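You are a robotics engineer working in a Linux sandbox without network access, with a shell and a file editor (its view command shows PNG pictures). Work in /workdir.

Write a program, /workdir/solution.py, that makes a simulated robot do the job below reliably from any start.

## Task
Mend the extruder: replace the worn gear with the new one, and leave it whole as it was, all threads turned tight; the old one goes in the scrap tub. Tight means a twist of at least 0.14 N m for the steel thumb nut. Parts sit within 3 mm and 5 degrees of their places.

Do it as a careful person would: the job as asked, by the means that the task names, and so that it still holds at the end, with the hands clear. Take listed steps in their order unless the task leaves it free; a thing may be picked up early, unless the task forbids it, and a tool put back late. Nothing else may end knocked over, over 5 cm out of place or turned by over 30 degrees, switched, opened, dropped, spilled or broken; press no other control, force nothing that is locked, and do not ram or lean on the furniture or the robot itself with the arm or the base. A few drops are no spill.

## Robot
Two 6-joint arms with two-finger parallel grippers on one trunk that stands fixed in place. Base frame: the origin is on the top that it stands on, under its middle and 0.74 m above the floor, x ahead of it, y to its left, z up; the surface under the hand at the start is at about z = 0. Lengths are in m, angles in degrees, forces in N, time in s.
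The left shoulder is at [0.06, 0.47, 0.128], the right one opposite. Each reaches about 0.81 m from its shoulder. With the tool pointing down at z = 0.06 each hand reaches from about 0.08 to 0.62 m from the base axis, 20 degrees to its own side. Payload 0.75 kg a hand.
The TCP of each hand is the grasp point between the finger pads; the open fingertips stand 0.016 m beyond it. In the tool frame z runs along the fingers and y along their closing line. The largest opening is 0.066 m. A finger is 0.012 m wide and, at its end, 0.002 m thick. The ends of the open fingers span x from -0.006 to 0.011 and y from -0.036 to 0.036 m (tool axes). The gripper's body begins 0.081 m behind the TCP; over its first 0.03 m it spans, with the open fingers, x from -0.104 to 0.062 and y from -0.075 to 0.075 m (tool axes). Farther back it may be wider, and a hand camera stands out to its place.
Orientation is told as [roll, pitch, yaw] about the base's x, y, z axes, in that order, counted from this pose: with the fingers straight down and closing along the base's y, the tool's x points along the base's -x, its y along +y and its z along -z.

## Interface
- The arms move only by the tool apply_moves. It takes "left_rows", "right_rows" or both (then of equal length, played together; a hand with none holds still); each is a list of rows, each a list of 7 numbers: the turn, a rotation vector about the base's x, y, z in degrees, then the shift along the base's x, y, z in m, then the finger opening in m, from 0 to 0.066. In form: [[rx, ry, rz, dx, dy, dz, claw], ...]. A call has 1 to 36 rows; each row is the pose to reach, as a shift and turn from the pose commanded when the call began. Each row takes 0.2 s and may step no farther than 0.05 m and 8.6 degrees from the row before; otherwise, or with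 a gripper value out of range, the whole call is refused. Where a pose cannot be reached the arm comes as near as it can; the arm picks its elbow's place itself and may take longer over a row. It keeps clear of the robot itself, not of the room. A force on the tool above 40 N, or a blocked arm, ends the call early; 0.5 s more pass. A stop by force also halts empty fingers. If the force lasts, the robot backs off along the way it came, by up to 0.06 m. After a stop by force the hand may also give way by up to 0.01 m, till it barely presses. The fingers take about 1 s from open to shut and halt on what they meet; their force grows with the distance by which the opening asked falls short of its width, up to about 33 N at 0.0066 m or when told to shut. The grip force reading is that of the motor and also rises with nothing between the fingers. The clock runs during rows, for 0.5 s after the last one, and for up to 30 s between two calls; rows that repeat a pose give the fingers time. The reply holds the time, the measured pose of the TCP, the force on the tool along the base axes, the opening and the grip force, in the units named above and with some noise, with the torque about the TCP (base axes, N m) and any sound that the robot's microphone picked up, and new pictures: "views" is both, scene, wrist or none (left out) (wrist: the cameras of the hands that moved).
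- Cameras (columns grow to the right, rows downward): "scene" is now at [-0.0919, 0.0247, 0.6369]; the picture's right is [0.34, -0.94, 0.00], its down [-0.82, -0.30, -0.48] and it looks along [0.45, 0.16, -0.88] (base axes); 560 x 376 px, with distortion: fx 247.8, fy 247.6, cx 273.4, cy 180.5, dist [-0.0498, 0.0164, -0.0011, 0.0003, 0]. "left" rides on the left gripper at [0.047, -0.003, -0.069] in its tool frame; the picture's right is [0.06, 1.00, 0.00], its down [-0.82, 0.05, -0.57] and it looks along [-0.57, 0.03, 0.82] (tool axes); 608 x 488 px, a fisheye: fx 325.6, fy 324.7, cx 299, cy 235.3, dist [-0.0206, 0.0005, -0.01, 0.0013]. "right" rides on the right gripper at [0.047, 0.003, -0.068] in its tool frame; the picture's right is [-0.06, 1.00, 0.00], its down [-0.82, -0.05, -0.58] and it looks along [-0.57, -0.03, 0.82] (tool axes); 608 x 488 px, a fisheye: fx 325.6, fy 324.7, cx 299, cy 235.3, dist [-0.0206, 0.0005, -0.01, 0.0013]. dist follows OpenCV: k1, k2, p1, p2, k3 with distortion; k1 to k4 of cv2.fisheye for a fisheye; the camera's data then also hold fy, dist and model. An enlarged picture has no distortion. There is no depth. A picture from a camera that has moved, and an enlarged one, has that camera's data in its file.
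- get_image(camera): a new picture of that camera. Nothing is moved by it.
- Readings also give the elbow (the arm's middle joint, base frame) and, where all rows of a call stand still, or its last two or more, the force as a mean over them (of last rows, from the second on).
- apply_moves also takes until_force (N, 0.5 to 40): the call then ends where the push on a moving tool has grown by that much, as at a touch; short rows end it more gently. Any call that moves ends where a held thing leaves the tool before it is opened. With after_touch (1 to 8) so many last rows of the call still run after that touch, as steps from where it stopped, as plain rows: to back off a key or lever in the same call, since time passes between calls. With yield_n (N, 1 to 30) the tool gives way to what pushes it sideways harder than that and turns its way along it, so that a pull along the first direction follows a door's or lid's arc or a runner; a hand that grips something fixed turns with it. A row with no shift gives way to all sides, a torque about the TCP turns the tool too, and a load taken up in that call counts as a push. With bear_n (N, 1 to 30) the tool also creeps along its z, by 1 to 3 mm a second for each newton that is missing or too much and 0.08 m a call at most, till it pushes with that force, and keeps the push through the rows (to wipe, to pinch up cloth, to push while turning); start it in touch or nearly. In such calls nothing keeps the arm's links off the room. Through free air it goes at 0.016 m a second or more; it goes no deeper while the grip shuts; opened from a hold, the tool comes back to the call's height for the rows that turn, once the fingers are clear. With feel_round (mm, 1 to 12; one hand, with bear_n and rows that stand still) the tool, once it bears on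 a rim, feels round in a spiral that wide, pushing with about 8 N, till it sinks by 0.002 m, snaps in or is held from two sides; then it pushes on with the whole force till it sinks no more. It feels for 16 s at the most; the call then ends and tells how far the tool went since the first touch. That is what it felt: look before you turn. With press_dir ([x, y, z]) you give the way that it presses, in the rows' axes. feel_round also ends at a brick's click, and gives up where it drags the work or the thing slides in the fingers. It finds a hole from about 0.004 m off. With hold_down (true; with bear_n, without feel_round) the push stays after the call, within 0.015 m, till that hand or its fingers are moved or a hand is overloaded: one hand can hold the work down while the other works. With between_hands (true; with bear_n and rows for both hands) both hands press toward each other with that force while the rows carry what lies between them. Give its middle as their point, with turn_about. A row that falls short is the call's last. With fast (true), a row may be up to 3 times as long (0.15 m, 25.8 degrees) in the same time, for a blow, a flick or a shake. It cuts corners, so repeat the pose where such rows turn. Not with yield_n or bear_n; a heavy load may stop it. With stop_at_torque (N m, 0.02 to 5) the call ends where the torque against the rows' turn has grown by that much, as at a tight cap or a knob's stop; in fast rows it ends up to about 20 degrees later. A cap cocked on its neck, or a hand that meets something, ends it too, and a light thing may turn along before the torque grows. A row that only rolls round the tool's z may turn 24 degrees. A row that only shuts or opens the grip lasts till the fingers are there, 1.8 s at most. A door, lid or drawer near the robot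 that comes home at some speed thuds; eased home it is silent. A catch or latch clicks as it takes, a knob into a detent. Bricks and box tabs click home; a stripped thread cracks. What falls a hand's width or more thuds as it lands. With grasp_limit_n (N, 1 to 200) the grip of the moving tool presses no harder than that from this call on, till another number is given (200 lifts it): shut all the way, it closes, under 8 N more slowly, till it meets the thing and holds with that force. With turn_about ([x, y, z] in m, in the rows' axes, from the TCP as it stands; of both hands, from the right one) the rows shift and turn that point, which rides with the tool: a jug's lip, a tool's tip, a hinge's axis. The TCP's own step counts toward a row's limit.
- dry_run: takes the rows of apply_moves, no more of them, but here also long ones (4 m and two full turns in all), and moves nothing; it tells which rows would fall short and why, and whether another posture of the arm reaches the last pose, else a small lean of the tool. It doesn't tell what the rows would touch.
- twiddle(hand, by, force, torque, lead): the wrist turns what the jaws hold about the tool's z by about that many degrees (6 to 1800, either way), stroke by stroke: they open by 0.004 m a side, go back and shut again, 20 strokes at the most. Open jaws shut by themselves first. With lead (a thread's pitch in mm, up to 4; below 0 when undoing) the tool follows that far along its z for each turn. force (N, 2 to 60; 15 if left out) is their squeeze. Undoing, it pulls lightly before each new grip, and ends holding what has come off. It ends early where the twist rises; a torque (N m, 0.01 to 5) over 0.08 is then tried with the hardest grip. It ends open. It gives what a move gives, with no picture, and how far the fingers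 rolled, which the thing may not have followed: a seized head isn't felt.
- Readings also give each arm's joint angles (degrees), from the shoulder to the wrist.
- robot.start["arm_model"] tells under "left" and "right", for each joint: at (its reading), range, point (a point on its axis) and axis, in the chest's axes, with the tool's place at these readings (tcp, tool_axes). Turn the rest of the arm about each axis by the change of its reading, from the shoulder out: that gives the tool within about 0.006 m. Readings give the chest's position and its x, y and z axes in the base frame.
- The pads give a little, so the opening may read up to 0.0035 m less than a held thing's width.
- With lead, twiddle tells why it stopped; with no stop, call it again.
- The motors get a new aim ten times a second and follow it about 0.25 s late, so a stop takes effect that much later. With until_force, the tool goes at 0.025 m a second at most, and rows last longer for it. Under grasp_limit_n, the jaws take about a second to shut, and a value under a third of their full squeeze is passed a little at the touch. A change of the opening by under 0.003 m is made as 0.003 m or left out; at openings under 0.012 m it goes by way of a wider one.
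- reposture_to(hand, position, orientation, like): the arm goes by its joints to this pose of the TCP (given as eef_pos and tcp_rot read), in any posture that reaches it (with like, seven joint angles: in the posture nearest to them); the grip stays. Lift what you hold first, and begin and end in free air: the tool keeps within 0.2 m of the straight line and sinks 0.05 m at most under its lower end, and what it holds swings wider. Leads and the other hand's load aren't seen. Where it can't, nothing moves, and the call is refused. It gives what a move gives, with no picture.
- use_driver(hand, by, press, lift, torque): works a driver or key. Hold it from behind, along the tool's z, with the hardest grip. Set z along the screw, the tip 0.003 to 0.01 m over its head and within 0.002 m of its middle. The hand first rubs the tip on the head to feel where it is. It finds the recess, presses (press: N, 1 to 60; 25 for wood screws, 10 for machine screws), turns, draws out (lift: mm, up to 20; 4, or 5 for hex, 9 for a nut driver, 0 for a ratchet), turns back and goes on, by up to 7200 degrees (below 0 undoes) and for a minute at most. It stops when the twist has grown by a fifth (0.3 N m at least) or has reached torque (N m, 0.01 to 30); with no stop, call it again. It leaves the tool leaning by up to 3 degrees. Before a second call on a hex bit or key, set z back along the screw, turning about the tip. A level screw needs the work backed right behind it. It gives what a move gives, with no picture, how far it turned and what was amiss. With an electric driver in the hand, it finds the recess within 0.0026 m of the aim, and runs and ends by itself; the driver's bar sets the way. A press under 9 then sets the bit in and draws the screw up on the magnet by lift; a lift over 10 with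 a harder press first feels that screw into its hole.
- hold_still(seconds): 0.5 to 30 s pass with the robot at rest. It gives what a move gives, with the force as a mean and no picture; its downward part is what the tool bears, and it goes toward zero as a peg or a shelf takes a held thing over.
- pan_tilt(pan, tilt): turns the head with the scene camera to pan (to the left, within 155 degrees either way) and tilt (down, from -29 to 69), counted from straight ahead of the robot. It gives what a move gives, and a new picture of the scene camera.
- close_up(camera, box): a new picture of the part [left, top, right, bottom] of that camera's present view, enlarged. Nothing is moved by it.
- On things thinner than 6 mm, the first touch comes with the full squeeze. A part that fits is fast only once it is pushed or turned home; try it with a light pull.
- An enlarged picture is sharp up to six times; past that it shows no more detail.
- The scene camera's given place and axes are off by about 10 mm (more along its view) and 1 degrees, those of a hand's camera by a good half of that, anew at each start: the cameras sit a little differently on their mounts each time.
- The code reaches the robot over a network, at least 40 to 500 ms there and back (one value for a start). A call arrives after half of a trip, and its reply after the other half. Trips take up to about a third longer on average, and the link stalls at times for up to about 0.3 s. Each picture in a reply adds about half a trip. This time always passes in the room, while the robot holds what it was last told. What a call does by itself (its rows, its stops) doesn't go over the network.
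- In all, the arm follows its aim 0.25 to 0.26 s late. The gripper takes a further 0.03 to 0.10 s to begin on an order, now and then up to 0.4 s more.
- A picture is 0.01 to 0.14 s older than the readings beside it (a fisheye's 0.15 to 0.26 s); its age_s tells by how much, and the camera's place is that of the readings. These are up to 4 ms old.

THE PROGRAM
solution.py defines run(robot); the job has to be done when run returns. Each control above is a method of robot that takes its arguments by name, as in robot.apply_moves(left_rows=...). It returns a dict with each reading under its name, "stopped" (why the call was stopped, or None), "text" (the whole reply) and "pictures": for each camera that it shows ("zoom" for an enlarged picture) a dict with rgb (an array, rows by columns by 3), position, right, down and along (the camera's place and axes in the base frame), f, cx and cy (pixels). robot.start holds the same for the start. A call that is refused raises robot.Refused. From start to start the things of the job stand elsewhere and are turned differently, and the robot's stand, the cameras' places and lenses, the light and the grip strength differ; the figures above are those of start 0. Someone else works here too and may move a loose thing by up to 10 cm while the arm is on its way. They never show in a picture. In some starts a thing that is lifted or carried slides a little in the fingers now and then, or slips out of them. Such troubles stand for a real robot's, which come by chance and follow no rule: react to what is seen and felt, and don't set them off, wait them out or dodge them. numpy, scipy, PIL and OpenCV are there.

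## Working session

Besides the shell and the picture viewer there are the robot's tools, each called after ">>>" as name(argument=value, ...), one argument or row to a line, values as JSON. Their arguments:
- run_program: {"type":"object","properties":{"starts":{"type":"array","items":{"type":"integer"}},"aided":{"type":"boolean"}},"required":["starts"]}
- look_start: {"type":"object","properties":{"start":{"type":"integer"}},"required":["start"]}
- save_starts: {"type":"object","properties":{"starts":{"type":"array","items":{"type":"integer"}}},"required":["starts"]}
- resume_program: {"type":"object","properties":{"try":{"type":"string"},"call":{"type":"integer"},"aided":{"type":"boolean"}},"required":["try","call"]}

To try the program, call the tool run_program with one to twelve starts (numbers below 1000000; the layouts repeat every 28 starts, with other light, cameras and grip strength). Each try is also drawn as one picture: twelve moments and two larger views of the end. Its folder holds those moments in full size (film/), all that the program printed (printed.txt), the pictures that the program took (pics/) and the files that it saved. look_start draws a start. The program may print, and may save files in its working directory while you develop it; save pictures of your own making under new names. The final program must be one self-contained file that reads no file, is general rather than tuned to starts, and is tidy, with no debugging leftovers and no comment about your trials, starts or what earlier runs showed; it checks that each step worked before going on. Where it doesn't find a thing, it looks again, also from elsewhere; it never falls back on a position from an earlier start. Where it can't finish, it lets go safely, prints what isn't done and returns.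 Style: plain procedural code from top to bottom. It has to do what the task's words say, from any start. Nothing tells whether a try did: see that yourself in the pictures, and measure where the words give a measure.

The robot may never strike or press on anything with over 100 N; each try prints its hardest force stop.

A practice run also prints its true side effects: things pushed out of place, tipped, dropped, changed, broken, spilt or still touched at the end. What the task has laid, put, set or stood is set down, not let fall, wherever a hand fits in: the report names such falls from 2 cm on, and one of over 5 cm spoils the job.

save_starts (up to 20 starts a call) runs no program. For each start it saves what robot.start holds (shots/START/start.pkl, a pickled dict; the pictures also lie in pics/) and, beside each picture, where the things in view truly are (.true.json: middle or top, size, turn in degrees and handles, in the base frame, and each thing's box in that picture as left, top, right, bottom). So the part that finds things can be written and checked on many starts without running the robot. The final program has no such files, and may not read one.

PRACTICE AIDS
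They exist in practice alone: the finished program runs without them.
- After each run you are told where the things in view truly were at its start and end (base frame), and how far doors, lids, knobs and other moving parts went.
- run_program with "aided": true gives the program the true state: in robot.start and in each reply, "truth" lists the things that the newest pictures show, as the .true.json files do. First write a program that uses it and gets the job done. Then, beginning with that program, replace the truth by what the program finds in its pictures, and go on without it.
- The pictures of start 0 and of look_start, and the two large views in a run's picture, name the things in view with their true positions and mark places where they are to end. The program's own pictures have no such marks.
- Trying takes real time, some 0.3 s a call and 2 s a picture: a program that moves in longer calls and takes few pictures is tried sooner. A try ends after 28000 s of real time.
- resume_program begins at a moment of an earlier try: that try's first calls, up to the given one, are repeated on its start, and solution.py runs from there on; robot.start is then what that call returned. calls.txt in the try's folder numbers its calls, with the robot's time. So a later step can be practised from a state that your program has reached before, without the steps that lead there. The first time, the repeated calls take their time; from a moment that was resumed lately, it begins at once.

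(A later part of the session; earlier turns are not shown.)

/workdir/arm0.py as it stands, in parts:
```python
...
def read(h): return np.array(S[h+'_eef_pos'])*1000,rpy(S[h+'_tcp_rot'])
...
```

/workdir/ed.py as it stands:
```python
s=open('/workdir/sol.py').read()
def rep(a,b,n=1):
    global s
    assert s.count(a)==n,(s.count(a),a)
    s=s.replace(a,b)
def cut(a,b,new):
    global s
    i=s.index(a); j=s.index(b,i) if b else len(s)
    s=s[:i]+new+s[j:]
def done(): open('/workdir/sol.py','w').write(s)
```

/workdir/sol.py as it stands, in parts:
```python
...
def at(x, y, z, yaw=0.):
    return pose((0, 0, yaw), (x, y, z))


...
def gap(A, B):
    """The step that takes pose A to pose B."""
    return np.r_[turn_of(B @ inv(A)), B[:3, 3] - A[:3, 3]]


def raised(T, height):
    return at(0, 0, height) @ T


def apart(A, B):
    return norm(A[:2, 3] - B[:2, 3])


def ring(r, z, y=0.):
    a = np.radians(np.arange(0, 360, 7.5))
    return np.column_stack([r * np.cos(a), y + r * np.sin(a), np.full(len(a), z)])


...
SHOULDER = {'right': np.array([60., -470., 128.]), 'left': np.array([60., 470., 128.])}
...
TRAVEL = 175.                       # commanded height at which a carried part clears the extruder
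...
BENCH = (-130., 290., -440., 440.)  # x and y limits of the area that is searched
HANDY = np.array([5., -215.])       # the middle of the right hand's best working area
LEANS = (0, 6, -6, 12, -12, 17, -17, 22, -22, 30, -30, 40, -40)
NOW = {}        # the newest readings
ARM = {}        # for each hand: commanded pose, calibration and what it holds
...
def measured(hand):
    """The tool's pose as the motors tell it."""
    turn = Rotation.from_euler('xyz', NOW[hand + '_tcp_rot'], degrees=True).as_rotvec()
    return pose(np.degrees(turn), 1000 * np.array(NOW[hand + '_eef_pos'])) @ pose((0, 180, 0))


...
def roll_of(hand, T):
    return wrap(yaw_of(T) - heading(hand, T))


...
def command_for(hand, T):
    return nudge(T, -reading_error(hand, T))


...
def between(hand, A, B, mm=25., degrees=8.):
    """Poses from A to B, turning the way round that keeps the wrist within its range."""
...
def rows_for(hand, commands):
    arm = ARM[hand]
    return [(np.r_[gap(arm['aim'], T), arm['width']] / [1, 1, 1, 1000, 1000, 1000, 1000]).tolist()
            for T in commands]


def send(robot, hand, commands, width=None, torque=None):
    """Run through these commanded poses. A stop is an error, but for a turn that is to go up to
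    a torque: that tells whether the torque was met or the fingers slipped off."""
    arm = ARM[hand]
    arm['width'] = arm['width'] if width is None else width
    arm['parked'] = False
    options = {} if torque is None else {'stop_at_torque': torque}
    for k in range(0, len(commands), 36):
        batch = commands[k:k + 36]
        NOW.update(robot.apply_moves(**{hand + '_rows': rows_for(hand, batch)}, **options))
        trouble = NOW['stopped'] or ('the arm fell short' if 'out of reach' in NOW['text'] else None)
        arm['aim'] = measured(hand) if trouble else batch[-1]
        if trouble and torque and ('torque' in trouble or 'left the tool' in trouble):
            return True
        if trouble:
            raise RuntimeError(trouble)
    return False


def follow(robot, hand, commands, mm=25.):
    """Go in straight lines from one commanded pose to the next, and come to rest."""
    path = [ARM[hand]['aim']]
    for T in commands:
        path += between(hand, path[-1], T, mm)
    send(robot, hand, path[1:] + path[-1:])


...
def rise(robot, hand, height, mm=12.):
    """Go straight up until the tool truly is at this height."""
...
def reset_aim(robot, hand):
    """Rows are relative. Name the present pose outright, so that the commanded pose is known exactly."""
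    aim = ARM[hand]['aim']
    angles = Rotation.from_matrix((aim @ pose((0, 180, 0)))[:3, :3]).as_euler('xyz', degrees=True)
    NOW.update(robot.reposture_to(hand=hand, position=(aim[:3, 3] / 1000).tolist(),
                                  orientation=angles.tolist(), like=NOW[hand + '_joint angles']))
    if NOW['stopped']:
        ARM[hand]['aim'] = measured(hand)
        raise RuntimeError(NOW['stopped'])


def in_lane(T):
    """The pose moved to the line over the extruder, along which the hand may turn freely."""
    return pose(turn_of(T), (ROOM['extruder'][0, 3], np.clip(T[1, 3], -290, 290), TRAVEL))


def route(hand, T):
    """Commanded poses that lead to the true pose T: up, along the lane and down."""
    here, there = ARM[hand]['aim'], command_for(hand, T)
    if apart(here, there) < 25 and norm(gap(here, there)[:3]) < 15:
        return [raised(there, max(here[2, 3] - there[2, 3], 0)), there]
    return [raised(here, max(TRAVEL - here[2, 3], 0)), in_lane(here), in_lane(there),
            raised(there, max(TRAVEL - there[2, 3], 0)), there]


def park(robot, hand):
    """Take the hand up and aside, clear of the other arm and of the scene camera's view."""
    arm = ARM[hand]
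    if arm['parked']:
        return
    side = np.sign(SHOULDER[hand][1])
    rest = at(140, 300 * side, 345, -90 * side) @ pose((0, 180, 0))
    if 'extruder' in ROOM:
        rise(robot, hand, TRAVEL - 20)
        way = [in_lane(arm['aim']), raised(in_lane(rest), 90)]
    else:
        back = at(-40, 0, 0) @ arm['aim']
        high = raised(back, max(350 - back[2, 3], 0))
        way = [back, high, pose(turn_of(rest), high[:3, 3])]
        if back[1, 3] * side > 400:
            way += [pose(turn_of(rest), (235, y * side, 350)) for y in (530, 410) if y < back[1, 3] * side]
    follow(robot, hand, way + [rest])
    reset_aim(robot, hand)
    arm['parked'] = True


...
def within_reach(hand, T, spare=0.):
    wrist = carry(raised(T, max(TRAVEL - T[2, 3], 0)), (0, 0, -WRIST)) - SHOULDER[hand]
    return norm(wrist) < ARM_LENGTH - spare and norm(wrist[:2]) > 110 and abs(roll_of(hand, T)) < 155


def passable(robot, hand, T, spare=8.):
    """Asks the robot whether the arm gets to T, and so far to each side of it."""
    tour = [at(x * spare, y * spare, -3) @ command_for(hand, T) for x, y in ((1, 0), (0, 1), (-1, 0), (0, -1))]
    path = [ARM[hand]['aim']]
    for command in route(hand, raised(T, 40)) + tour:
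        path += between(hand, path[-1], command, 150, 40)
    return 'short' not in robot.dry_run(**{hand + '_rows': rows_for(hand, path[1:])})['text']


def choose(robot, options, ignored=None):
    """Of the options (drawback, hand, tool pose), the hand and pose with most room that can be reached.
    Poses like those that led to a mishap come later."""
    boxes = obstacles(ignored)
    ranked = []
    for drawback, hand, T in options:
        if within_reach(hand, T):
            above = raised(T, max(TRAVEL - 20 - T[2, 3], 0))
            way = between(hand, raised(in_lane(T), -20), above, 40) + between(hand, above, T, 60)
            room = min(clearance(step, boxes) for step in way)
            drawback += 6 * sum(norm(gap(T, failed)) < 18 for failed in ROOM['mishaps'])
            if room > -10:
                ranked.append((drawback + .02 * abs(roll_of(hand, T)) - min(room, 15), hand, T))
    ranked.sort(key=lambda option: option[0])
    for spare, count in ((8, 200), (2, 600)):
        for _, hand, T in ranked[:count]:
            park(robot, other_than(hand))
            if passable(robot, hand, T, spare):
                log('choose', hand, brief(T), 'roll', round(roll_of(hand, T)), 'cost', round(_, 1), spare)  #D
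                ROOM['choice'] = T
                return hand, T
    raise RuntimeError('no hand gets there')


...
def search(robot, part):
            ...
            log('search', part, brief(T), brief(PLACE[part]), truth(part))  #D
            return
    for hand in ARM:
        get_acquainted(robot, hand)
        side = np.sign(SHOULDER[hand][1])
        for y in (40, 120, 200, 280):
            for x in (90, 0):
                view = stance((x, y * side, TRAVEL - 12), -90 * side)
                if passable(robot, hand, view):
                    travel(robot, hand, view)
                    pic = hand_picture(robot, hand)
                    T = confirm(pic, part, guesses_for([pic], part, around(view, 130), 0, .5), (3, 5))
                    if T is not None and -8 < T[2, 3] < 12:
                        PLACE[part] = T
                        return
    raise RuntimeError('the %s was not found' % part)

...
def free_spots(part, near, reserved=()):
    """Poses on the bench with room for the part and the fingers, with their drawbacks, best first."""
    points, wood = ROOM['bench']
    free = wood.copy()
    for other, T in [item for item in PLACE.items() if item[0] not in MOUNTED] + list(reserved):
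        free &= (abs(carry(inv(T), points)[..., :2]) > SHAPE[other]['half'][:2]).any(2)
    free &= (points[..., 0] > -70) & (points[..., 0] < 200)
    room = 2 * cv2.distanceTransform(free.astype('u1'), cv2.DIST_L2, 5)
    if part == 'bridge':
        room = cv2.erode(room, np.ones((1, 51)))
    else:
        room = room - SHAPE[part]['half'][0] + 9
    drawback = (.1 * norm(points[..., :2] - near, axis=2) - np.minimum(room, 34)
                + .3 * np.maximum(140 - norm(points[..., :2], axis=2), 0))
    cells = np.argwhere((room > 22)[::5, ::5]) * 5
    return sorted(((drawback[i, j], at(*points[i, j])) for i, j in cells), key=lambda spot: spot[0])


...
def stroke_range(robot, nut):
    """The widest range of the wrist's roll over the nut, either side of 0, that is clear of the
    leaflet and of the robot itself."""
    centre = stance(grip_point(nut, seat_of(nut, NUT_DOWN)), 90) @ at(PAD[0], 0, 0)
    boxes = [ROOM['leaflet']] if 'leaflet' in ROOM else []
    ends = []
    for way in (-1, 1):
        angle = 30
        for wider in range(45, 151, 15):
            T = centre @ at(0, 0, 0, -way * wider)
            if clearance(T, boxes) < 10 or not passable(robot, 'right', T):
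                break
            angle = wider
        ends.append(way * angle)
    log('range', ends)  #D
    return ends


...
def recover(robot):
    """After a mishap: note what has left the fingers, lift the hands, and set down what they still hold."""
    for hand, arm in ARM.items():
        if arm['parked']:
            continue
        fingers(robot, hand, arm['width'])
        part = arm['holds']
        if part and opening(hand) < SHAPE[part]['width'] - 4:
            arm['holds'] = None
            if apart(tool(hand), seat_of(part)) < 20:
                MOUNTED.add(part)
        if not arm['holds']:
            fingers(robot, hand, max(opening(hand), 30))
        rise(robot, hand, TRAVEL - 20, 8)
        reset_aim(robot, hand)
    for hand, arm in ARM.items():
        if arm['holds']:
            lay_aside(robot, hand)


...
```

```bash
cd /workdir && python3 - <<'EOF'
exec(open('/workdir/ed.py').read())
rep('''        trouble = NOW['stopped'] or ('the arm fell short' if 'out of reach' in NOW['text'] else None)
''','''        trouble, rest = NOW['stopped'], gap(measured(hand), batch[-1])
        if 'out of reach' in NOW['text'] and (norm(rest[:3]) > 4 or norm(rest[3:] / (1, 1, 2.5)) > 10):
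            trouble = trouble or 'the arm fell short'
''')
rep('''    NOW.update(robot.reposture_to(hand=hand, position=(aim[:3, 3] / 1000).tolist(),
                                  orientation=angles.tolist(), like=NOW[hand + '_joint angles']))
''','''    try:
        NOW.update(robot.reposture_to(hand=hand, position=(aim[:3, 3] / 1000).tolist(),
                                      orientation=angles.tolist(), like=NOW[hand + '_joint angles']))
    except robot.Refused:
        return
''')
cut('def route','def park','''def route(hand, T):
    """Commanded poses that lead to the true pose T: up, along the lane and down. Wide turns are made
    on the hand's own side, away from the mast."""
    here, there = ARM[hand]['aim'], command_for(hand, T)
    turn = norm(gap(here, there)[:3])
    if apart(here, there) < 25 and turn < 15:
        return [raised(there, max(here[2, 3] - there[2, 3], 0)), there]
    lane = [in_lane(here), in_lane(there)]
    if turn > 25:
        side = np.sign(SHOULDER[hand][1])
        y = side * max(min(side * end[1, 3] for end in lane), 190)
        lane[1:1] = [at(0, y - end[1, 3], 0) @ end for end in lane]
    return [raised(here, max(TRAVEL - here[2, 3], 0))] + lane + [raised(there, max(TRAVEL - there[2, 3], 0)), there]


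''')
rep('''        way = [in_lane(arm['aim']), raised(in_lane(rest), 90)]
''','''        way = route(hand, in_lane(rest))[:-3] + [raised(in_lane(rest), 90)]
''')
rep("and abs(roll_of(hand, T)) < 155","and abs(roll_of(hand, T)) < 166")
cut('def passable','def choose','''def passable(robot, hand, commands):
    """Asks the robot whether the arm can go from one of these commanded poses to the next."""
    path = [ARM[hand]['aim']]
    for command in commands:
        path += between(hand, path[-1], command, 150, 40)
    return 'short' not in robot.dry_run(**{hand + '_rows': rows_for(hand, path[1:])})['text']


def tour(hand, T, spare):
    """Commanded poses so far to each side of T."""
    return [at(*shift) @ command_for(hand, T) for shift in ring(spare, -3)[::12]]


''')
rep("            if passable(robot, hand, T, spare):","            if passable(robot, hand, route(hand, raised(T, 40)) + tour(hand, T, spare)):")
rep("                if passable(robot, hand, view):","                if passable(robot, hand, route(hand, view)):")
rep("not passable(robot, 'right', T):","not passable(robot, 'right', tour('right', T, 8)):")
rep('''    drawback = (.1 * norm(points[..., :2] - near, axis=2) - np.minimum(room, 34)
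                + .3 * np.maximum(140 - norm(points[..., :2], axis=2), 0))
''','''    drawback = .1 * norm(points[..., :2] - near, axis=2) - np.minimum(room, 29)
    for post in ((0, 0), (0, -470)):
        drawback += .25 * np.maximum(195 - norm(points[..., :2] - post, axis=2), 0)
''')
rep('''        rise(robot, hand, TRAVEL - 20, 8)
        reset_aim(robot, hand)
    for hand, arm in ARM.items():''','''        height = max(TRAVEL - arm['aim'][2, 3], 20)
        for x, y, _ in [(0, 0, 0)] + list(ring(30, 0)[::6]):
            way = [at(x, y, z) @ arm['aim'] for z in (min(height, 40), height)]
            if passable(robot, hand, way):
                follow(robot, hand, way, 8)
                break
        reset_aim(robot, hand)
    for hand, arm in ARM.items():''')
rep("HANDY = np.array([5., -215.]) ","HANDY = np.array([5., -225.]) ")
done()
EOF
grep -n "def park" -A20 sol.py; ls runs/032_start98/s0*.pkl
```

```text
530:def park(robot, hand):
531-    """Take the hand up and aside, clear of the other arm and of the scene camera's view."""
532-    arm = ARM[hand]
533-    if arm['parked']:
534-        return
535-    side = np.sign(SHOULDER[hand][1])
536-    rest = at(140, 300 * side, 345, -90 * side) @ pose((0, 180, 0))
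537-    if 'extruder' in ROOM:
538-        rise(robot, hand, TRAVEL - 20)
539-        way = route(hand, in_lane(rest))[:-3] + [raised(in_lane(rest), 90)]
540-    else:
541-        back = at(-40, 0, 0) @ arm['aim']
542-        high = raised(back, max(350 - back[2, 3], 0))
543-        way = [back, high, pose(turn_of(rest), high[:3, 3])]
544-        if back[1, 3] * side > 400:
545-            way += [pose(turn_of(rest), (235, y * side, 350)) for y in (530, 410) if y < back[1, 3] * side]
546-    follow(robot, hand, way + [rest])
547-    reset_aim(robot, hand)
548-    arm['parked'] = True
549-
550-
runs/032_start98/s0000.pkl
runs/032_start98/s0010.pkl
runs/032_start98/s0099.pkl
runs/032_start98/s0193.pkl
runs/032_start98/s0221.pkl
runs/032_start98/s0250.pkl
runs/032_start98/s0292.pkl
runs/032_start98/s0338.pkl
runs/032_start98/s0378.pkl
runs/032_start98/s0423.pkl
runs/032_start98/s0506.pkl
runs/032_start98/s0744.pkl
```

```bash
cd /workdir && wc -l sol.py && sed -n 1,330p sol.py
```

```text
1304 sol.py
"""Mend the extruder: strip the stack, scrap the worn gear, build it up again and tighten the nuts.

Lengths are in mm and angles in degrees. A pose is a 4 x 4 matrix, in the base frame unless said
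otherwise. A step is a rotation vector and a shift, six numbers in the base's axes.
"""
import cv2
import numpy as np
from numpy.linalg import inv, norm
from scipy.spatial.transform import Rotation


# ---------------------------------------------------------------------------- poses and shapes

def pose(turn=(0, 0, 0), shift=(0, 0, 0)):
    T = np.eye(4)
    T[:3, :3] = Rotation.from_rotvec(np.radians(turn)).as_matrix()
    T[:3, 3] = shift
    return T


def at(x, y, z, yaw=0.):
    return pose((0, 0, yaw), (x, y, z))


def turn_of(T):
    return np.degrees(Rotation.from_matrix(T[:3, :3]).as_rotvec())


def yaw_of(T):
    return np.degrees(np.arctan2(-T[0, 1], T[1, 1]))


def tilt_of(T):
    return np.degrees(np.arccos(min(abs(T[2, 2]), 1.)))


def wrap(angle):
    return (angle + 180) % 360 - 180


def carry(T, points):
    return np.asarray(points) @ T[:3, :3].T + T[:3, 3]


def nudge(T, step):
    return pose(turn_of(pose(step[:3]) @ T), T[:3, 3] + step[3:])


def gap(A, B):
    """The step that takes pose A to pose B."""
    return np.r_[turn_of(B @ inv(A)), B[:3, 3] - A[:3, 3]]


def raised(T, height):
    return at(0, 0, height) @ T


def apart(A, B):
    return norm(A[:2, 3] - B[:2, 3])


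def ring(r, z, y=0.):
    a = np.radians(np.arange(0, 360, 7.5))
    return np.column_stack([r * np.cos(a), y + r * np.sin(a), np.full(len(a), z)])


def rod(r, low, high, y=0.):
    return np.vstack([ring(r, low, y), ring(r, high, y)])


def slab(half_x, half_y, low, high, corner=0., chamfer=0.):
    layers = []
    for inset, z in ((chamfer, low), (0, low + chamfer), (0, high - chamfer), (chamfer, high)):
        arc = ring(corner - inset, z)[:13:2] + [half_x - corner, half_y - corner, 0]
        layers += [arc * [sx, sy, 1] for sx in (-1, 1) for sy in (-1, 1)]
    return np.vstack(layers)


def lattice(xs, ys, zs):
    return np.array([[x, y, z] for x in xs for y in ys for z in zs], float)


# ---------------------------------------------------------------------------- what things look like
# A model lists convex bodies from front to back: (kind of edge or None, corners, hides those behind).
# A part's origin is the middle of its underside, the extruder's is on the bench under the bridge.

STUD_Y, STUD_TIP, SHAFT_Y, SHAFT_TIP = 54., 107., -7.7, 93.2
NUT_DOWN, NUT_LOOSE, PITCH = 95., 100., .8
TIGHT = .14     # N m

GEAR = {'model': [('dark', ring(2.7, 27.5), False), ('any', rod(7.95, 18, 27.5), True),
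                  ('any', ring(21, 17.8), True)],
        'rings': [(2.7, 27.5), (7.9, 27.5), (21, 17.8)],
        'half': (23.5, 23.5, 14), 'width': 16, 'grip': 24.5}
BEARING = {'model': [('light', ring(4.44, 8), False), ('dark', ring(6.31, 8), False)],
           'rings': [(4.44, 8), (6.31, 8)], 'half': (8, 8, 4), 'width': 16, 'grip': 6.5}
NUT = {'model': [('any', ring(3.3, 12.1), False), ('any', ring(8.67, 12.1), True)],
       'rings': [(3.3, 12.1), (8.67, 12.1)], 'half': (9, 9, 6), 'width': 18, 'grip': 7.5}
BRIDGE = {'model': [('dark', ring(2.93, 10, y), False) for y in (-STUD_Y, SHAFT_Y, STUD_Y)]
          + [('orange', slab(12, 64, 0, 10), True)],
          'half': (12, 64, 5), 'width': 24, 'grip': 7.}
SHAPE = {'right nut': NUT, 'left nut': NUT, 'bridge': BRIDGE, 'bearing': BEARING,
         'worn gear': GEAR, 'new gear': GEAR}
# For each part: its y on the extruder, the height at which it rests there, and the tip of its pin.
SEAT = {'right nut': (-STUD_Y, NUT_LOOSE, STUD_TIP), 'left nut': (STUD_Y, NUT_LOOSE, STUD_TIP),
        'bridge': (0., 85., STUD_TIP), 'bearing': (SHAFT_Y, 76., SHAFT_TIP),
        'worn gear': (SHAFT_Y, 48., SHAFT_TIP), 'new gear': (SHAFT_Y, 48., SHAFT_TIP)}

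# The robot. Points of a finger are in the tool frame, with y counted from its inner face.
SHOULDER = {'right': np.array([60., -470., 128.]), 'left': np.array([60., 470., 128.])}
FINGER_TIP = np.array([[8.39, 0, 16], [-1.38, -.16, 15.68], [8.39, 1.57, 16], [-16.45, 4.08, -25],
                       [12.42, 11.17, -5]])
FINGER = [np.array([[8.39, 0, 16], [-1.38, -.16, 15.68], [8.39, 1.57, 16], [-25, 6.5, -48],
                    [16.3, 20.3, -25], [15, 4, -25]]),
          np.array([[-25, 6.5, -48], [20, 6, -25], [22, 20, -22], [22, 70, -22], [-25, 70, -48]])]
GRIPPER = np.vstack([lattice((-17, 13), (-27, 27), (-10,)), lattice((-25, 18), (-55, -35, 35, 55), (-45,)),
                     lattice((-20, 30), range(-75, 76, 25), (-81, -105)),
                     lattice((62,), (-20, 20), (-60, -100)),
                     lattice((-55, -80, -104), (-28, 0, 28), (-90,)), lattice((-118,), (-28, 0, 28), (-120,)),
                     ring(50, -200)[::6]])
PAD = np.array([2.5, 0., 12.])      # where the fingers hold a thing
WRIST, ARM_LENGTH = 200., 598.      # from the TCP back to the wrist, and from there to the shoulder at most
TRAVEL = 175.                       # commanded height at which a carried part clears the extruder
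WALL = 330.                         # the gripper stays short of this x
HAND_VIEW = (140, 40, 460, 340)
BENCH = (-130., 290., -440., 440.)  # x and y limits of the area that is searched
HANDY = np.array([5., -225.])       # the middle of the right hand's best working area
LEANS = (0, 6, -6, 12, -12, 17, -17, 22, -22, 30, -30, 40, -40)

NOW = {}        # the newest readings
ARM = {}        # for each hand: commanded pose, calibration and what it holds
ROOM = {}       # extruder, tub, leaflet, free bench and the scene camera's calibration
PLACE = {}      # where each part was last seen
MOUNTED = set()
TWISTS = {}     # for each nut, the twist at the end of each tightening stroke


def extruder_model():
    """The extruder with the parts that are on it."""
    model = []
    for nut in ('right nut', 'left nut'):
        y = SEAT[nut][0]
        if nut in MOUNTED:
            model.append((None, rod(9, NUT_DOWN, NUT_LOOSE + 12, y), True))
        else:
            model.append(('any', np.vstack([ring(1.5, STUD_TIP, y), rod(2.53, 96, 105.5, y)]), True))
    if 'bridge' in MOUNTED:
        model.append(('orange', slab(12, 64, 85, 95), True))
    else:
        model.append(('any', ring(1.7, SHAFT_TIP, SHAFT_Y), False))
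    if MOUNTED & {'worn gear', 'new gear'}:
        model += [(None, rod(24, 58, 66, SHAFT_Y), True), (None, rod(8, 66, 84, SHAFT_Y), True)]
    return model + [('blue', rod(6.4, 48, 85, y), True) for y in (-STUD_Y, STUD_Y)] + [
        (None, slab(5, 40, 48, 57) + [25, -14, 0], True),
        ('blue', slab(30.08, 63.95, 42.3, 48.3, 5.5, .8), True),
        ('plate', slab(45.2, 80.3, 1.2, 5.2, 5.6, .8), True)]


def seat_of(part, z=None):
    y, rest, _ = SEAT[part]
    return ROOM['extruder'] @ at(0, y, rest if z is None else z)


# ---------------------------------------------------------------------------- vision

def ramp(value, zero, one):
    return np.clip((value - zero) / (one - zero), 0, 1)


def likeness(kind, rgb):
    """How much these colours look like this kind of surface, from 0 to 1."""
    level = np.log(rgb + 8.)
    red, blue = level[..., 0] - level[..., 1], level[..., 2] - level[..., 1]
    if kind == 'blue':
        return ramp(blue - red, .35, .65)
    if kind == 'orange':
        return ramp(red, .42, .6) * ramp(-blue, .2, .45)
    if kind == 'red':
        return ramp(red, .6, .8) * ramp(-blue, .45, .25)
    return ramp(-blue, .17, .3) * ramp(red, .55, .45)


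def edge_gate(kind, inside, outside):
    """How well the colours on the two sides suit this kind of edge."""
    if kind in ('blue', 'orange'):
        return likeness(kind, inside) * (1 - likeness(kind, outside))
    if kind == 'plate':
        return (1 - likeness('wood', inside)) * (1 - likeness('blue', inside)) * likeness('wood', outside)
    if kind == 'finger':
        return ramp(inside.max(-1), 110, 70) * ramp(outside.max(-1) - inside.max(-1), 10, 40)
    if kind == 'dark':
        return ramp(outside.mean(-1) / (inside.mean(-1) + 5), 1.15, 1.6)
    if kind == 'light':
        return edge_gate('dark', outside, inside)
    return 1.


def project(pic, points):
    q = carry(inv(pic['eye']), points)
    return q[..., :2] / np.maximum(q[..., 2:], 1.) * pic['f'] + [pic['cx'], pic['cy']]


def sample(image, pixels):
    pixels = pixels.astype('f4')
    return cv2.remap(image, pixels[..., 0], pixels[..., 1], cv2.INTER_LINEAR)


def hide(mask, pixels):
    hull = cv2.convexHull(np.clip(pixels, -9000, 9000).round().astype(np.int32))
    cv2.fillConvexPoly(mask, hull, 1)
    cv2.polylines(mask, [hull], True, 1, 8)


def outlines(pic, model, T, spacing):
    """For each body: its kind of edge, and the visible points of its outline with their normals."""
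    hidden = pic['hidden'].copy()
    found = []
    for kind, corners, hides in model:
        pixels = project(pic, carry(T, corners))
        if kind:
            first = cv2.convexHull(pixels.astype('f4'), returnPoints=False)[:, 0]
            second = np.roll(first, -1)
            side = pixels[second] - pixels[first]
            length = norm(side, axis=1) + 1e-9
            ends = np.r_[0, np.cumsum(length)]
            count = int(np.clip(ends[-1] / spacing, 16, 600))
            along = (np.arange(count) + .5) * ends[-1] / count
            k = np.searchsorted(ends, along) - 1
            share = ((along - ends[k]) / length[k])[:, None]
            points = corners[first[k]] * (1 - share) + corners[second[k]] * share
            normals = side[k, ::-1] * [1, -1] / length[k, None]
            where = project(pic, carry(T, points))
            seen = (where > 8).all(1) & (where < np.array(hidden.shape[::-1]) - 9).all(1)
            seen[seen] = hidden[where[seen, 1].astype(int), where[seen, 0].astype(int)] == 0
            if seen.any():
                found.append((kind, points[seen], normals[seen], where[seen]))
        if hides:
            hide(hidden, pixels)
    return found


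def find_edges(pic, kind, where, normals, reach):
    """The best edge of this kind within reach along each normal, and how far it is to be trusted."""
    line = where[:, None] + normals[:, None] * np.arange(-reach - 5, reach + 6)[:, None]
    across = (normals[:, ::-1] * [1.5, -1.5])[:, None]
    profile = sum(sample(pic['rgb'], line + k * across) for k in (-1, 0, 1)) / 3
    shifted = [profile[:, k:k + 2 * reach + 3] for k in range(9)]
    slope = norm(shifted[3] - shifted[5], axis=2) * (np.minimum(shifted[2], shifted[6]).max(2) > 0)
    score = slope * edge_gate(kind, sum(shifted[:3]) / 3, sum(shifted[6:]) / 3)
    score = score[:, 1:-1] * (slope[:, 1:-1] >= np.maximum(slope[:, :-2], slope[:, 2:]))
    best = np.argmax(score * (1 - .5 * (np.arange(-reach, reach + 1) / (reach + 1)) ** 2), 1)
    rows = np.arange(len(where))
    before, peak, after = (slope[rows, best + k] for k in range(3))
    fine = np.clip(.5 * (before - after) / np.minimum(before - 2 * peak + after, -1e-6), -.5, .5)
    return where + normals * (best - reach + fine)[:, None], ramp(score[rows, best], 6, 25)


def fit(pic, model, T, slack, reaches=(10, 6, 3, 3), spacing=4):
    """Lay a model on the picture's edges, starting at pose T, which may be off by about slack
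    (degrees, mm). Gives the pose, and the number and share of outline points that found their edge."""
    start, eye = T, pic['eye']
    stiffness = 1 / np.repeat(slack, 3) ** 2.
    for reach in reaches:
        bodies = [(points, normals) + find_edges(pic, kind, where, normals, reach)
                  for kind, points, normals, where in outlines(pic, model, T, spacing)]
        if not bodies:
            return T, 0, 0.
        points, normals, edges, trust = (np.concatenate(column) for column in zip(*bodies))
        for k in range(6):
            world = carry(T, points)
            q = carry(inv(eye), world)
            miss = ((edges - project(pic, world)) * normals).sum(1)
            pull = np.column_stack([normals, -(normals * q[:, :2]).sum(1) / q[:, 2]]) @ eye[:3, :3].T
            pull *= pic['f'] / q[:, 2:]
            J = np.hstack([np.radians(np.cross(world - T[:3, 3], pull)), pull])
            scale = max(.6, reach * .6 * .7 ** k)
            weight = trust / (scale + miss ** 2 / scale) ** 2
            T = nudge(T, np.linalg.solve(J.T @ (J * weight[:, None]) + np.diag(stiffness),
                                         J.T @ (weight * miss) + stiffness * gap(T, start)))
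    good = (trust > .3) & (abs(miss) < 1.3)
    return T, int(good.sum()), float(good.mean())


def best_shift(pic, model, T, shifts):
    """The pose, of T moved by these shifts, at which the outlines part the right colours best."""
    image = cv2.GaussianBlur(pic['rgb'], (0, 0), 1.5)
    total = np.zeros(len(shifts))
    for kind, points, normals, _ in outlines(pic, model, T, 12):
        if kind != 'any':
            where = project(pic, carry(T, points)[None] + shifts[:, None])
            inside, outside = sample(image, where - 6 * normals), sample(image, where + 6 * normals)
            total += (edge_gate(kind, inside, outside) * (outside.max(-1) > 0)).sum(1)
    return at(*shifts[np.argmax(total)]) @ T


def plane(area, z, cell):
    """A grid of points at height z; its rows go along x and its columns along y."""
    x, y = np.meshgrid(np.arange(area[0], area[1], cell), np.arange(area[2], area[3], cell), indexing='ij')
    return np.dstack([x, y, np.full(x.shape, float(z))])


def top_view(pics, points):
    """The colours at these points, each from the first picture that shows it, and which are shown."""
    image, shown = np.zeros(points.shape, 'f4'), np.zeros(points.shape[:2], bool)
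    for pic in pics:
        where = project(pic, points)
        colour = sample(pic['rgb'], where)
        new = ~shown & (sample(1 - pic['hidden'].astype('f4'), where) > .99) & (colour.max(2) > 0)
        image[new] = colour[new]
        shown |= new
    return image, shown


def patches(pics, kind, area, z, least):
    """Poses of the patches of this colour at height z that cover so many square mm, largest first.
    A pose's y runs along the patch."""
    points = plane(area, z, 1.)
    mask = (likeness(kind, top_view(pics, points)[0]) > .5).astype('u1')
    mask = cv2.morphologyEx(mask, cv2.MORPH_CLOSE, np.ones((5, 5)))
    contours = cv2.findContours(mask, cv2.RETR_EXTERNAL, cv2.CHAIN_APPROX_NONE)[0]
    found = []
    for contour in sorted(contours, key=cv2.contourArea, reverse=True):
        if cv2.contourArea(contour) > least:
            corners = cv2.boxPoints(cv2.minAreaRect(contour))[:, ::-1] + points[0, 0, :2]
            side = max(corners[1] - corners[0], corners[2] - corners[1], key=norm)
            found.append(at(*corners.mean(0), z, np.degrees(np.arctan(-side[0] / (side[1] + 1e-9)))))
    return found


def ring_centres(pics, rings, area, z, cell, count):
```

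```bash
cd /workdir && sed -n 330,720p sol.py
```

```text
def ring_centres(pics, rings, area, z, cell, count):
    """Poses on a surface at height z where the pictures best show these rings (radius, height)."""
    total = 0.
    for radius, height in rings:
        image, shown = top_view(pics, plane(area, z + height, cell))
        level = cv2.GaussianBlur(np.log(image + 20), (0, 0), .8)
        dx, dy = np.gradient(level, axis=(0, 1))
        strength = (dx ** 2 + dy ** 2).sum(2) + .001
        field = ((dx + 1j * dy) ** 2).sum(2) / strength * cv2.erode(shown.astype('u1'), np.ones((7, 7)))
        size = int(radius / cell) + 4
        x, y = np.mgrid[-size:size + 1, -size:size + 1]
        band = np.exp(-(np.hypot(x, y) - radius / cell) ** 2 / 2)
        kernel = band / band.sum() * np.exp(2j * np.arctan2(y, x))
        total = total + cv2.filter2D(field.real, -1, kernel.real) + cv2.filter2D(field.imag, -1, kernel.imag)
    peaks = np.argwhere((total == cv2.dilate(total, np.ones((15, 15)))) & (total > .1 * len(rings)))
    peaks = sorted(peaks, key=lambda p: -total[p[0], p[1]])[:count]
    return [at(area[0] + i * cell, area[2] + j * cell, z) for i, j in peaks]


def colour_suits(pic, part, T):
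    """Tells the parts apart whose edges are alike."""
    def colour(r, z):
        return np.median(sample(pic['rgb'], project(pic, carry(T, ring(r, z)))[None])[0], axis=0)
    if SHAPE[part] is GEAR:
        red, _, blue = colour(5.5, 28)
        return (blue > .6 * red) == (part == 'new gear')
    if SHAPE[part] is NUT:
        top = colour(5.4, 12).mean()
        return top > .6 * min(colour(3.9, 12).mean(), colour(7.3, 12).mean())
    return True


def confirm(pic, part, guesses, slack):
    """The best fit of the part from these guesses, or None where none is convincing."""
    best, most = None, 0.
    for guess in guesses:
        T, count, share = fit(pic, SHAPE[part]['model'], guess, slack, (8, 5, 3, 3), 3)
        log('  fit', part, brief(T), count, round(share, 2), bool(colour_suits(pic, part, T)))  #D
        least = {'worn gear': .38, 'new gear': .5, 'bridge': .7}.get(part, .58)
        if count >= 25 and share > least and count * share > most and colour_suits(pic, part, T):
            best, most = T, count * share
    return best


def around(T, reach):
    return T[0, 3] - reach, T[0, 3] + reach, T[1, 3] - reach, T[1, 3] + reach


def guesses_for(pics, part, area, z, cell):
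    """Where in the area the part might stand on a surface at height z, likeliest first."""
    if part == 'bridge':
        return [T @ at(0, 0, -10, yaw) for T in patches(pics, 'orange', area, z + 10, 1000)[:3]
                for yaw in (0, 180)]
    others = [other for other in PLACE if other != part and other not in MOUNTED]
    return [T for T in ring_centres(pics, SHAPE[part]['rings'], area, z, cell, 8)
            if not any(apart(T, PLACE[other]) < min(SHAPE[other]['half'][:2]) for other in others)][:5]


# ---------------------------------------------------------------------------- moving an arm

def measured(hand):
    """The tool's pose as the motors tell it."""
    turn = Rotation.from_euler('xyz', NOW[hand + '_tcp_rot'], degrees=True).as_rotvec()
    return pose(np.degrees(turn), 1000 * np.array(NOW[hand + '_eef_pos'])) @ pose((0, 180, 0))


def other_than(hand):
    return 'left' if hand == 'right' else 'right'


def facing(hand):
    """The yaw at which the hand's camera looks along the extruder, from its own side."""
    return 90 if hand == 'right' else -90


def opening(hand):
    return 1000 * NOW[hand + '_width']


def heading(hand, T):
    """The direction from the shoulder to the wrist when the tool is at T."""
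    x, y, _ = carry(T, (0, 0, -WRIST)) - SHOULDER[hand]
    return np.degrees(np.arctan2(y, x))


def roll_of(hand, T):
    return wrap(yaw_of(T) - heading(hand, T))


def reading_error(hand, T):
    """The step from the measured to the true pose near T. Its turn swings round with the arm."""
    error = ARM[hand]['error']
    return np.r_[carry(at(0, 0, 0, heading(hand, T)), error[:3]), error[3:]]


def tool(hand):
    """The tool's true pose."""
    return nudge(measured(hand), reading_error(hand, measured(hand)))


def command_for(hand, T):
    return nudge(T, -reading_error(hand, T))


def stance(point, yaw, lean=0.):
    """The tool pose with its pads at the point, the fingers leaning away from the camera's side."""
    return at(*point, yaw) @ pose((0, 180 - lean, 0)) @ at(*-PAD)


def between(hand, A, B, mm=25., degrees=8.):
    """Poses from A to B, turning the way round that keeps the wrist within its range."""
    spin = roll_of(hand, B) - roll_of(hand, A) + wrap(heading(hand, B) - heading(hand, A))
    spin = np.array([0, 0, spin, 0, 0, 0])
    rest = gap(nudge(A, spin), B)
    count = int(max(norm(rest[3:]) / mm, (norm(spin) + norm(rest[:3])) / degrees)) + 1
    return [nudge(nudge(A, spin * s), rest * s) for s in np.arange(1, count + 1) / count]


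def rows_for(hand, commands):
    arm = ARM[hand]
    return [(np.r_[gap(arm['aim'], T), arm['width']] / [1, 1, 1, 1000, 1000, 1000, 1000]).tolist()
            for T in commands]


def send(robot, hand, commands, width=None, torque=None):
    """Run through these commanded poses. A stop is an error, but for a turn that is to go up to
    a torque: that tells whether the torque was met or the fingers slipped off."""
    arm = ARM[hand]
    arm['width'] = arm['width'] if width is None else width
    arm['parked'] = False
    options = {} if torque is None else {'stop_at_torque': torque}
    for k in range(0, len(commands), 36):
        batch = commands[k:k + 36]
        NOW.update(robot.apply_moves(**{hand + '_rows': rows_for(hand, batch)}, **options))
        trouble, rest = NOW['stopped'], gap(measured(hand), batch[-1])
        if 'out of reach' in NOW['text'] and (norm(rest[:3]) > 4 or norm(rest[3:] / (1, 1, 2.5)) > 10):
            trouble = trouble or 'the arm fell short'
        arm['aim'] = measured(hand) if trouble else batch[-1]
        if trouble and torque and ('torque' in trouble or 'left the tool' in trouble):
            return True
        if trouble:
            raise RuntimeError(trouble)
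    return False


def follow(robot, hand, commands, mm=25.):
    """Go in straight lines from one commanded pose to the next, and come to rest."""
    path = [ARM[hand]['aim']]
    for T in commands:
        path += between(hand, path[-1], T, mm)
    send(robot, hand, path[1:] + path[-1:])


def fingers(robot, hand, width):
    send(robot, hand, [ARM[hand]['aim']], width)


def rise(robot, hand, height, mm=12.):
    """Go straight up until the tool truly is at this height."""
    for _ in range(3):
        if tool(hand)[2, 3] > height:
            return
        goal = command_for(hand, tool(hand))[2, 3] + height - tool(hand)[2, 3]
        follow(robot, hand, [raised(ARM[hand]['aim'], max(goal + 20 - ARM[hand]['aim'][2, 3], 8))], mm)


def reset_aim(robot, hand):
    """Rows are relative. Name the present pose outright, so that the commanded pose is known exactly."""
    aim = ARM[hand]['aim']
    angles = Rotation.from_matrix((aim @ pose((0, 180, 0)))[:3, :3]).as_euler('xyz', degrees=True)
    try:
        NOW.update(robot.reposture_to(hand=hand, position=(aim[:3, 3] / 1000).tolist(),
                                      orientation=angles.tolist(), like=NOW[hand + '_joint angles']))
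    except robot.Refused:
        return
    if NOW['stopped']:
        ARM[hand]['aim'] = measured(hand)
        raise RuntimeError(NOW['stopped'])


def in_lane(T):
    """The pose moved to the line over the extruder, along which the hand may turn freely."""
    return pose(turn_of(T), (ROOM['extruder'][0, 3], np.clip(T[1, 3], -290, 290), TRAVEL))


def route(hand, T):
    """Commanded poses that lead to the true pose T: up, along the lane and down. Wide turns are made
    on the hand's own side, away from the mast."""
    here, there = ARM[hand]['aim'], command_for(hand, T)
    turn = norm(gap(here, there)[:3])
    if apart(here, there) < 25 and turn < 15:
        return [raised(there, max(here[2, 3] - there[2, 3], 0)), there]
    lane = [in_lane(here), in_lane(there)]
    if turn > 25:
        side = np.sign(SHOULDER[hand][1])
        y = side * max(min(side * end[1, 3] for end in lane), 190)
        lane[1:1] = [at(0, y - end[1, 3], 0) @ end for end in lane]
    return [raised(here, max(TRAVEL - here[2, 3], 0))] + lane + [raised(there, max(TRAVEL - there[2, 3], 0)), there]


def park(robot, hand):
    """Take the hand up and aside, clear of the other arm and of the scene camera's view."""
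    arm = ARM[hand]
    if arm['parked']:
        return
    side = np.sign(SHOULDER[hand][1])
    rest = at(140, 300 * side, 345, -90 * side) @ pose((0, 180, 0))
    if 'extruder' in ROOM:
        rise(robot, hand, TRAVEL - 20)
        way = route(hand, in_lane(rest))[:-3] + [raised(in_lane(rest), 90)]
    else:
        back = at(-40, 0, 0) @ arm['aim']
        high = raised(back, max(350 - back[2, 3], 0))
        way = [back, high, pose(turn_of(rest), high[:3, 3])]
        if back[1, 3] * side > 400:
            way += [pose(turn_of(rest), (235, y * side, 350)) for y in (530, 410) if y < back[1, 3] * side]
    follow(robot, hand, way + [rest])
    reset_aim(robot, hand)
    arm['parked'] = True


def travel(robot, hand, T):
    park(robot, other_than(hand))
    if len(route(hand, T)) > 2:
        rise(robot, hand, TRAVEL - 20)
    follow(robot, hand, route(hand, T))


def approach(robot, hand, T, tolerance, point=np.eye(4), tries=6):
    """Bring a point of the tool to where it would be with the tool at T.

    The joints' friction leaves the tool off its command by an amount that depends on how it came.
    So it comes the same way each time, and the command is corrected by what was left."""
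    arm = ARM[hand]
    outward = at(0, 0, 0, heading(hand, T))
    command = nudge(command_for(hand, T), np.r_[0, 0, 0, carry(outward, (.2, -1.2, 2.5))])
    for attempt in range(tries):
        way = [nudge(command, np.r_[0, 0, 3 * side, carry(outward, (-4 * s, 6 * side, 30 * s))])
               for s in (1, 1, .8, .6, .44, .3, .2, .12, .06, 0) for side in [ramp(s, .3, 1)]]
        clear = raised(arm['aim'], max(way[0][2, 3] - arm['aim'][2, 3], 0))
        send(robot, hand, between(hand, arm['aim'], clear) + between(hand, clear, way[0]) + way[1:])
        miss = gap(tool(hand) @ point, T @ point)
        log('  approach', miss.round(2))  #D
        if norm(miss[3:5]) < tolerance and abs(miss[2]) < max(tolerance, .4) and -4 < miss[5] < 2:
            return True
        command = nudge(command, miss * [0, 0, 1, 1, 1, 1] * (1 if attempt == 0 else .7))
    return False


def lower(robot, hand, z, point=np.eye(4), stride=3., beyond=0., push=7.):
    """Let a point of the tool down to height z, and in short steps so far beyond.
    Tells whether it met something: the force grew by push, or the tool stopped following."""
    arm = ARM[hand]
    heights, forces, asked = [(tool(hand) @ point)[2, 3]], [], []
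    while heights[-1] > z - beyond + .5:
        asked.append(np.clip(.8 * (heights[-1] - z), min(stride, 1.5), stride))
        send(robot, hand, [raised(arm['aim'], -asked[-1] * s) for s in (.5, 1)])
        heights.append((tool(hand) @ point)[2, 3])
        forces.append(NOW[hand + '_ft_force'][2])
        log('  lower', (tool(hand) @ point)[:3, 3].round(1), gap(measured(hand), arm['aim'])[3:].round(1), NOW[hand + '_ft_force'])  #D
        back = np.searchsorted(np.cumsum(asked[::-1]), 5) + 1
        stalled = back <= len(asked) and heights[-1 - back] - heights[-1] < .25 * sum(asked[-back:])
        if stalled or forces[-1] > max(np.median(forces[:3]), 3) + push:
            return True
    return False


# ---------------------------------------------------------------------------- choosing how to hold the hand

def obstacles(ignored):
    """Boxes (pose, half sizes) that the gripper has to keep clear of."""
    boxes = [(ROOM['extruder'] @ at(0, 0, 33), (32, 66, 33)), (ROOM['extruder'] @ at(0, 0, 56), (12, 64, 56)),
             (at(WALL + 500, 0, 0), (500, 2000, 2000)), (at(0, 0, -500), (2000, 2000, 505))]
    if 'leaflet' in ROOM:
        boxes.append(ROOM['leaflet'])
    if 'tub' in ROOM and ignored != 'tub':
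        boxes.append((raised(ROOM['tub'], -15), (45, 60, 15)))
    return boxes + [(T @ at(0, 0, SHAPE[part]['half'][2]), SHAPE[part]['half'])
                    for part, T in PLACE.items() if part != ignored and part not in MOUNTED]


def clearance(T, boxes):
    """The least distance of the gripper from the boxes; below 0 where it is in one."""
    least = np.inf
    for box, half in boxes:
        beyond = abs(carry(inv(box) @ T, GRIPPER)) - half
        least = min(least, (norm(np.maximum(beyond, 0), axis=1) + np.minimum(beyond.max(1), 0)).min())
    return least


def within_reach(hand, T, spare=0.):
    wrist = carry(raised(T, max(TRAVEL - T[2, 3], 0)), (0, 0, -WRIST)) - SHOULDER[hand]
    return norm(wrist) < ARM_LENGTH - spare and norm(wrist[:2]) > 110 and abs(roll_of(hand, T)) < 166


def passable(robot, hand, commands):
    """Asks the robot whether the arm can go from one of these commanded poses to the next."""
    path = [ARM[hand]['aim']]
    for command in commands:
        path += between(hand, path[-1], command, 150, 40)
    return 'short' not in robot.dry_run(**{hand + '_rows': rows_for(hand, path[1:])})['text']


def tour(hand, T, spare):
    """Commanded poses so far to each side of T."""
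    return [at(*shift) @ command_for(hand, T) for shift in ring(spare, -3)[::12]]


def choose(robot, options, ignored=None):
    """Of the options (drawback, hand, tool pose), the hand and pose with most room that can be reached.
    Poses like those that led to a mishap come later."""
    boxes = obstacles(ignored)
    ranked = []
    for drawback, hand, T in options:
        if within_reach(hand, T):
            above = raised(T, max(TRAVEL - 20 - T[2, 3], 0))
            way = between(hand, raised(in_lane(T), -20), above, 40) + between(hand, above, T, 60)
            room = min(clearance(step, boxes) for step in way)
            drawback += 6 * sum(norm(gap(T, failed)) < 18 for failed in ROOM['mishaps'])
            if room > -10:
                ranked.append((drawback + .02 * abs(roll_of(hand, T)) - min(room, 15), hand, T))
    ranked.sort(key=lambda option: option[0])
    for spare, count in ((8, 200), (2, 600)):
        for _, hand, T in ranked[:count]:
            park(robot, other_than(hand))
            if passable(robot, hand, route(hand, raised(T, 40)) + tour(hand, T, spare)):
                log('choose', hand, brief(T), 'roll', round(roll_of(hand, T)), 'cost', round(_, 1), spare)  #D
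                ROOM['choice'] = T
                return hand, T
    raise RuntimeError('no hand gets there')


def leans_for(hand, point):
    """The leans of the fingers with which the hand works at the point with ease."""
    x, y, _ = point - SHOULDER[hand]
    poses = [(lean, stance(point, np.degrees(np.arctan2(y, x)), lean)) for lean in LEANS if abs(lean) <= 30]
    return [lean for lean, T in poses if within_reach(hand, T, 20)]


# ---------------------------------------------------------------------------- looking

def camera_pose(shot):
    axes = Rotation.from_matrix(np.array([shot['right'], shot['down'], shot['along']]).T)
    return pose(np.degrees(axes.as_rotvec()), 1000 * np.array(shot['position']))


def close_up(robot, camera, box):
    shot = robot.close_up(camera=camera, box=[int(edge) for edge in box])['pictures']['zoom']
    return {'rgb': shot['rgb'].astype('f4'), 'hidden': np.zeros(shot['rgb'].shape[:2], 'u1'),
            'f': shot['f'], 'cx': shot['cx'], 'cy': shot['cy'], 'eye': camera_pose(shot)}


def scene_picture(robot, area, z=0.):
    """An enlarged picture of this area from the scene camera."""
    where = project(ROOM['head'], lattice(area[:2], area[2:], (0, z)))
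    size = ROOM['head']['size']
    pic = close_up(robot, 'scene', np.r_[np.maximum(where.min(0), 0), np.minimum(where.max(0), size)])
    pic['eye'] = ROOM['scene error'] @ pic['eye']
    keep('scene', pic)  #D
    return pic


def both_fingers(hand, points):
    return [(points + [0, opening(hand) / 2, 0]) * [1, side, 1] for side in (-1, 1)]


def hand_picture(robot, hand):
    """A picture from the hand's camera, with the fingers masked. The first one also tells, from the
    fingers' edges, how the camera sits on its mount."""
    arm = ARM[hand]
    pic = close_up(robot, hand, HAND_VIEW)
    if not arm['mount known']:
        pic['eye'] = arm['mount']
        model = [('finger', points, False) for points in both_fingers(hand, FINGER_TIP)]
        span = np.arange(-24, 25, 1.5)
        T = best_shift(pic, model, np.eye(4), lattice(span, span, range(-24, 25, 4)) @ arm['mount'][:3, :3].T)
        T, count, share = fit(pic, model, T, (.7, 10), (12, 8, 5, 3, 3), 5)
        log('mount', hand, count, round(share, 2), gap(np.eye(4), T).round(2))  #D
        if count > 100:
            arm['mount'], arm['mount known'] = inv(T) @ arm['mount'], True
    pic['eye'] = tool(hand) @ arm['mount']
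    for body in FINGER:
        for points in both_fingers(hand, body):
            hide(pic['hidden'], project(pic, carry(tool(hand), points)))
    keep(hand, pic)  #D
    return pic


def take_bearings(pic, hand):
    """Learn from the extruder in the picture where the hand truly is."""
    arm, model = ARM[hand], extruder_model()
```

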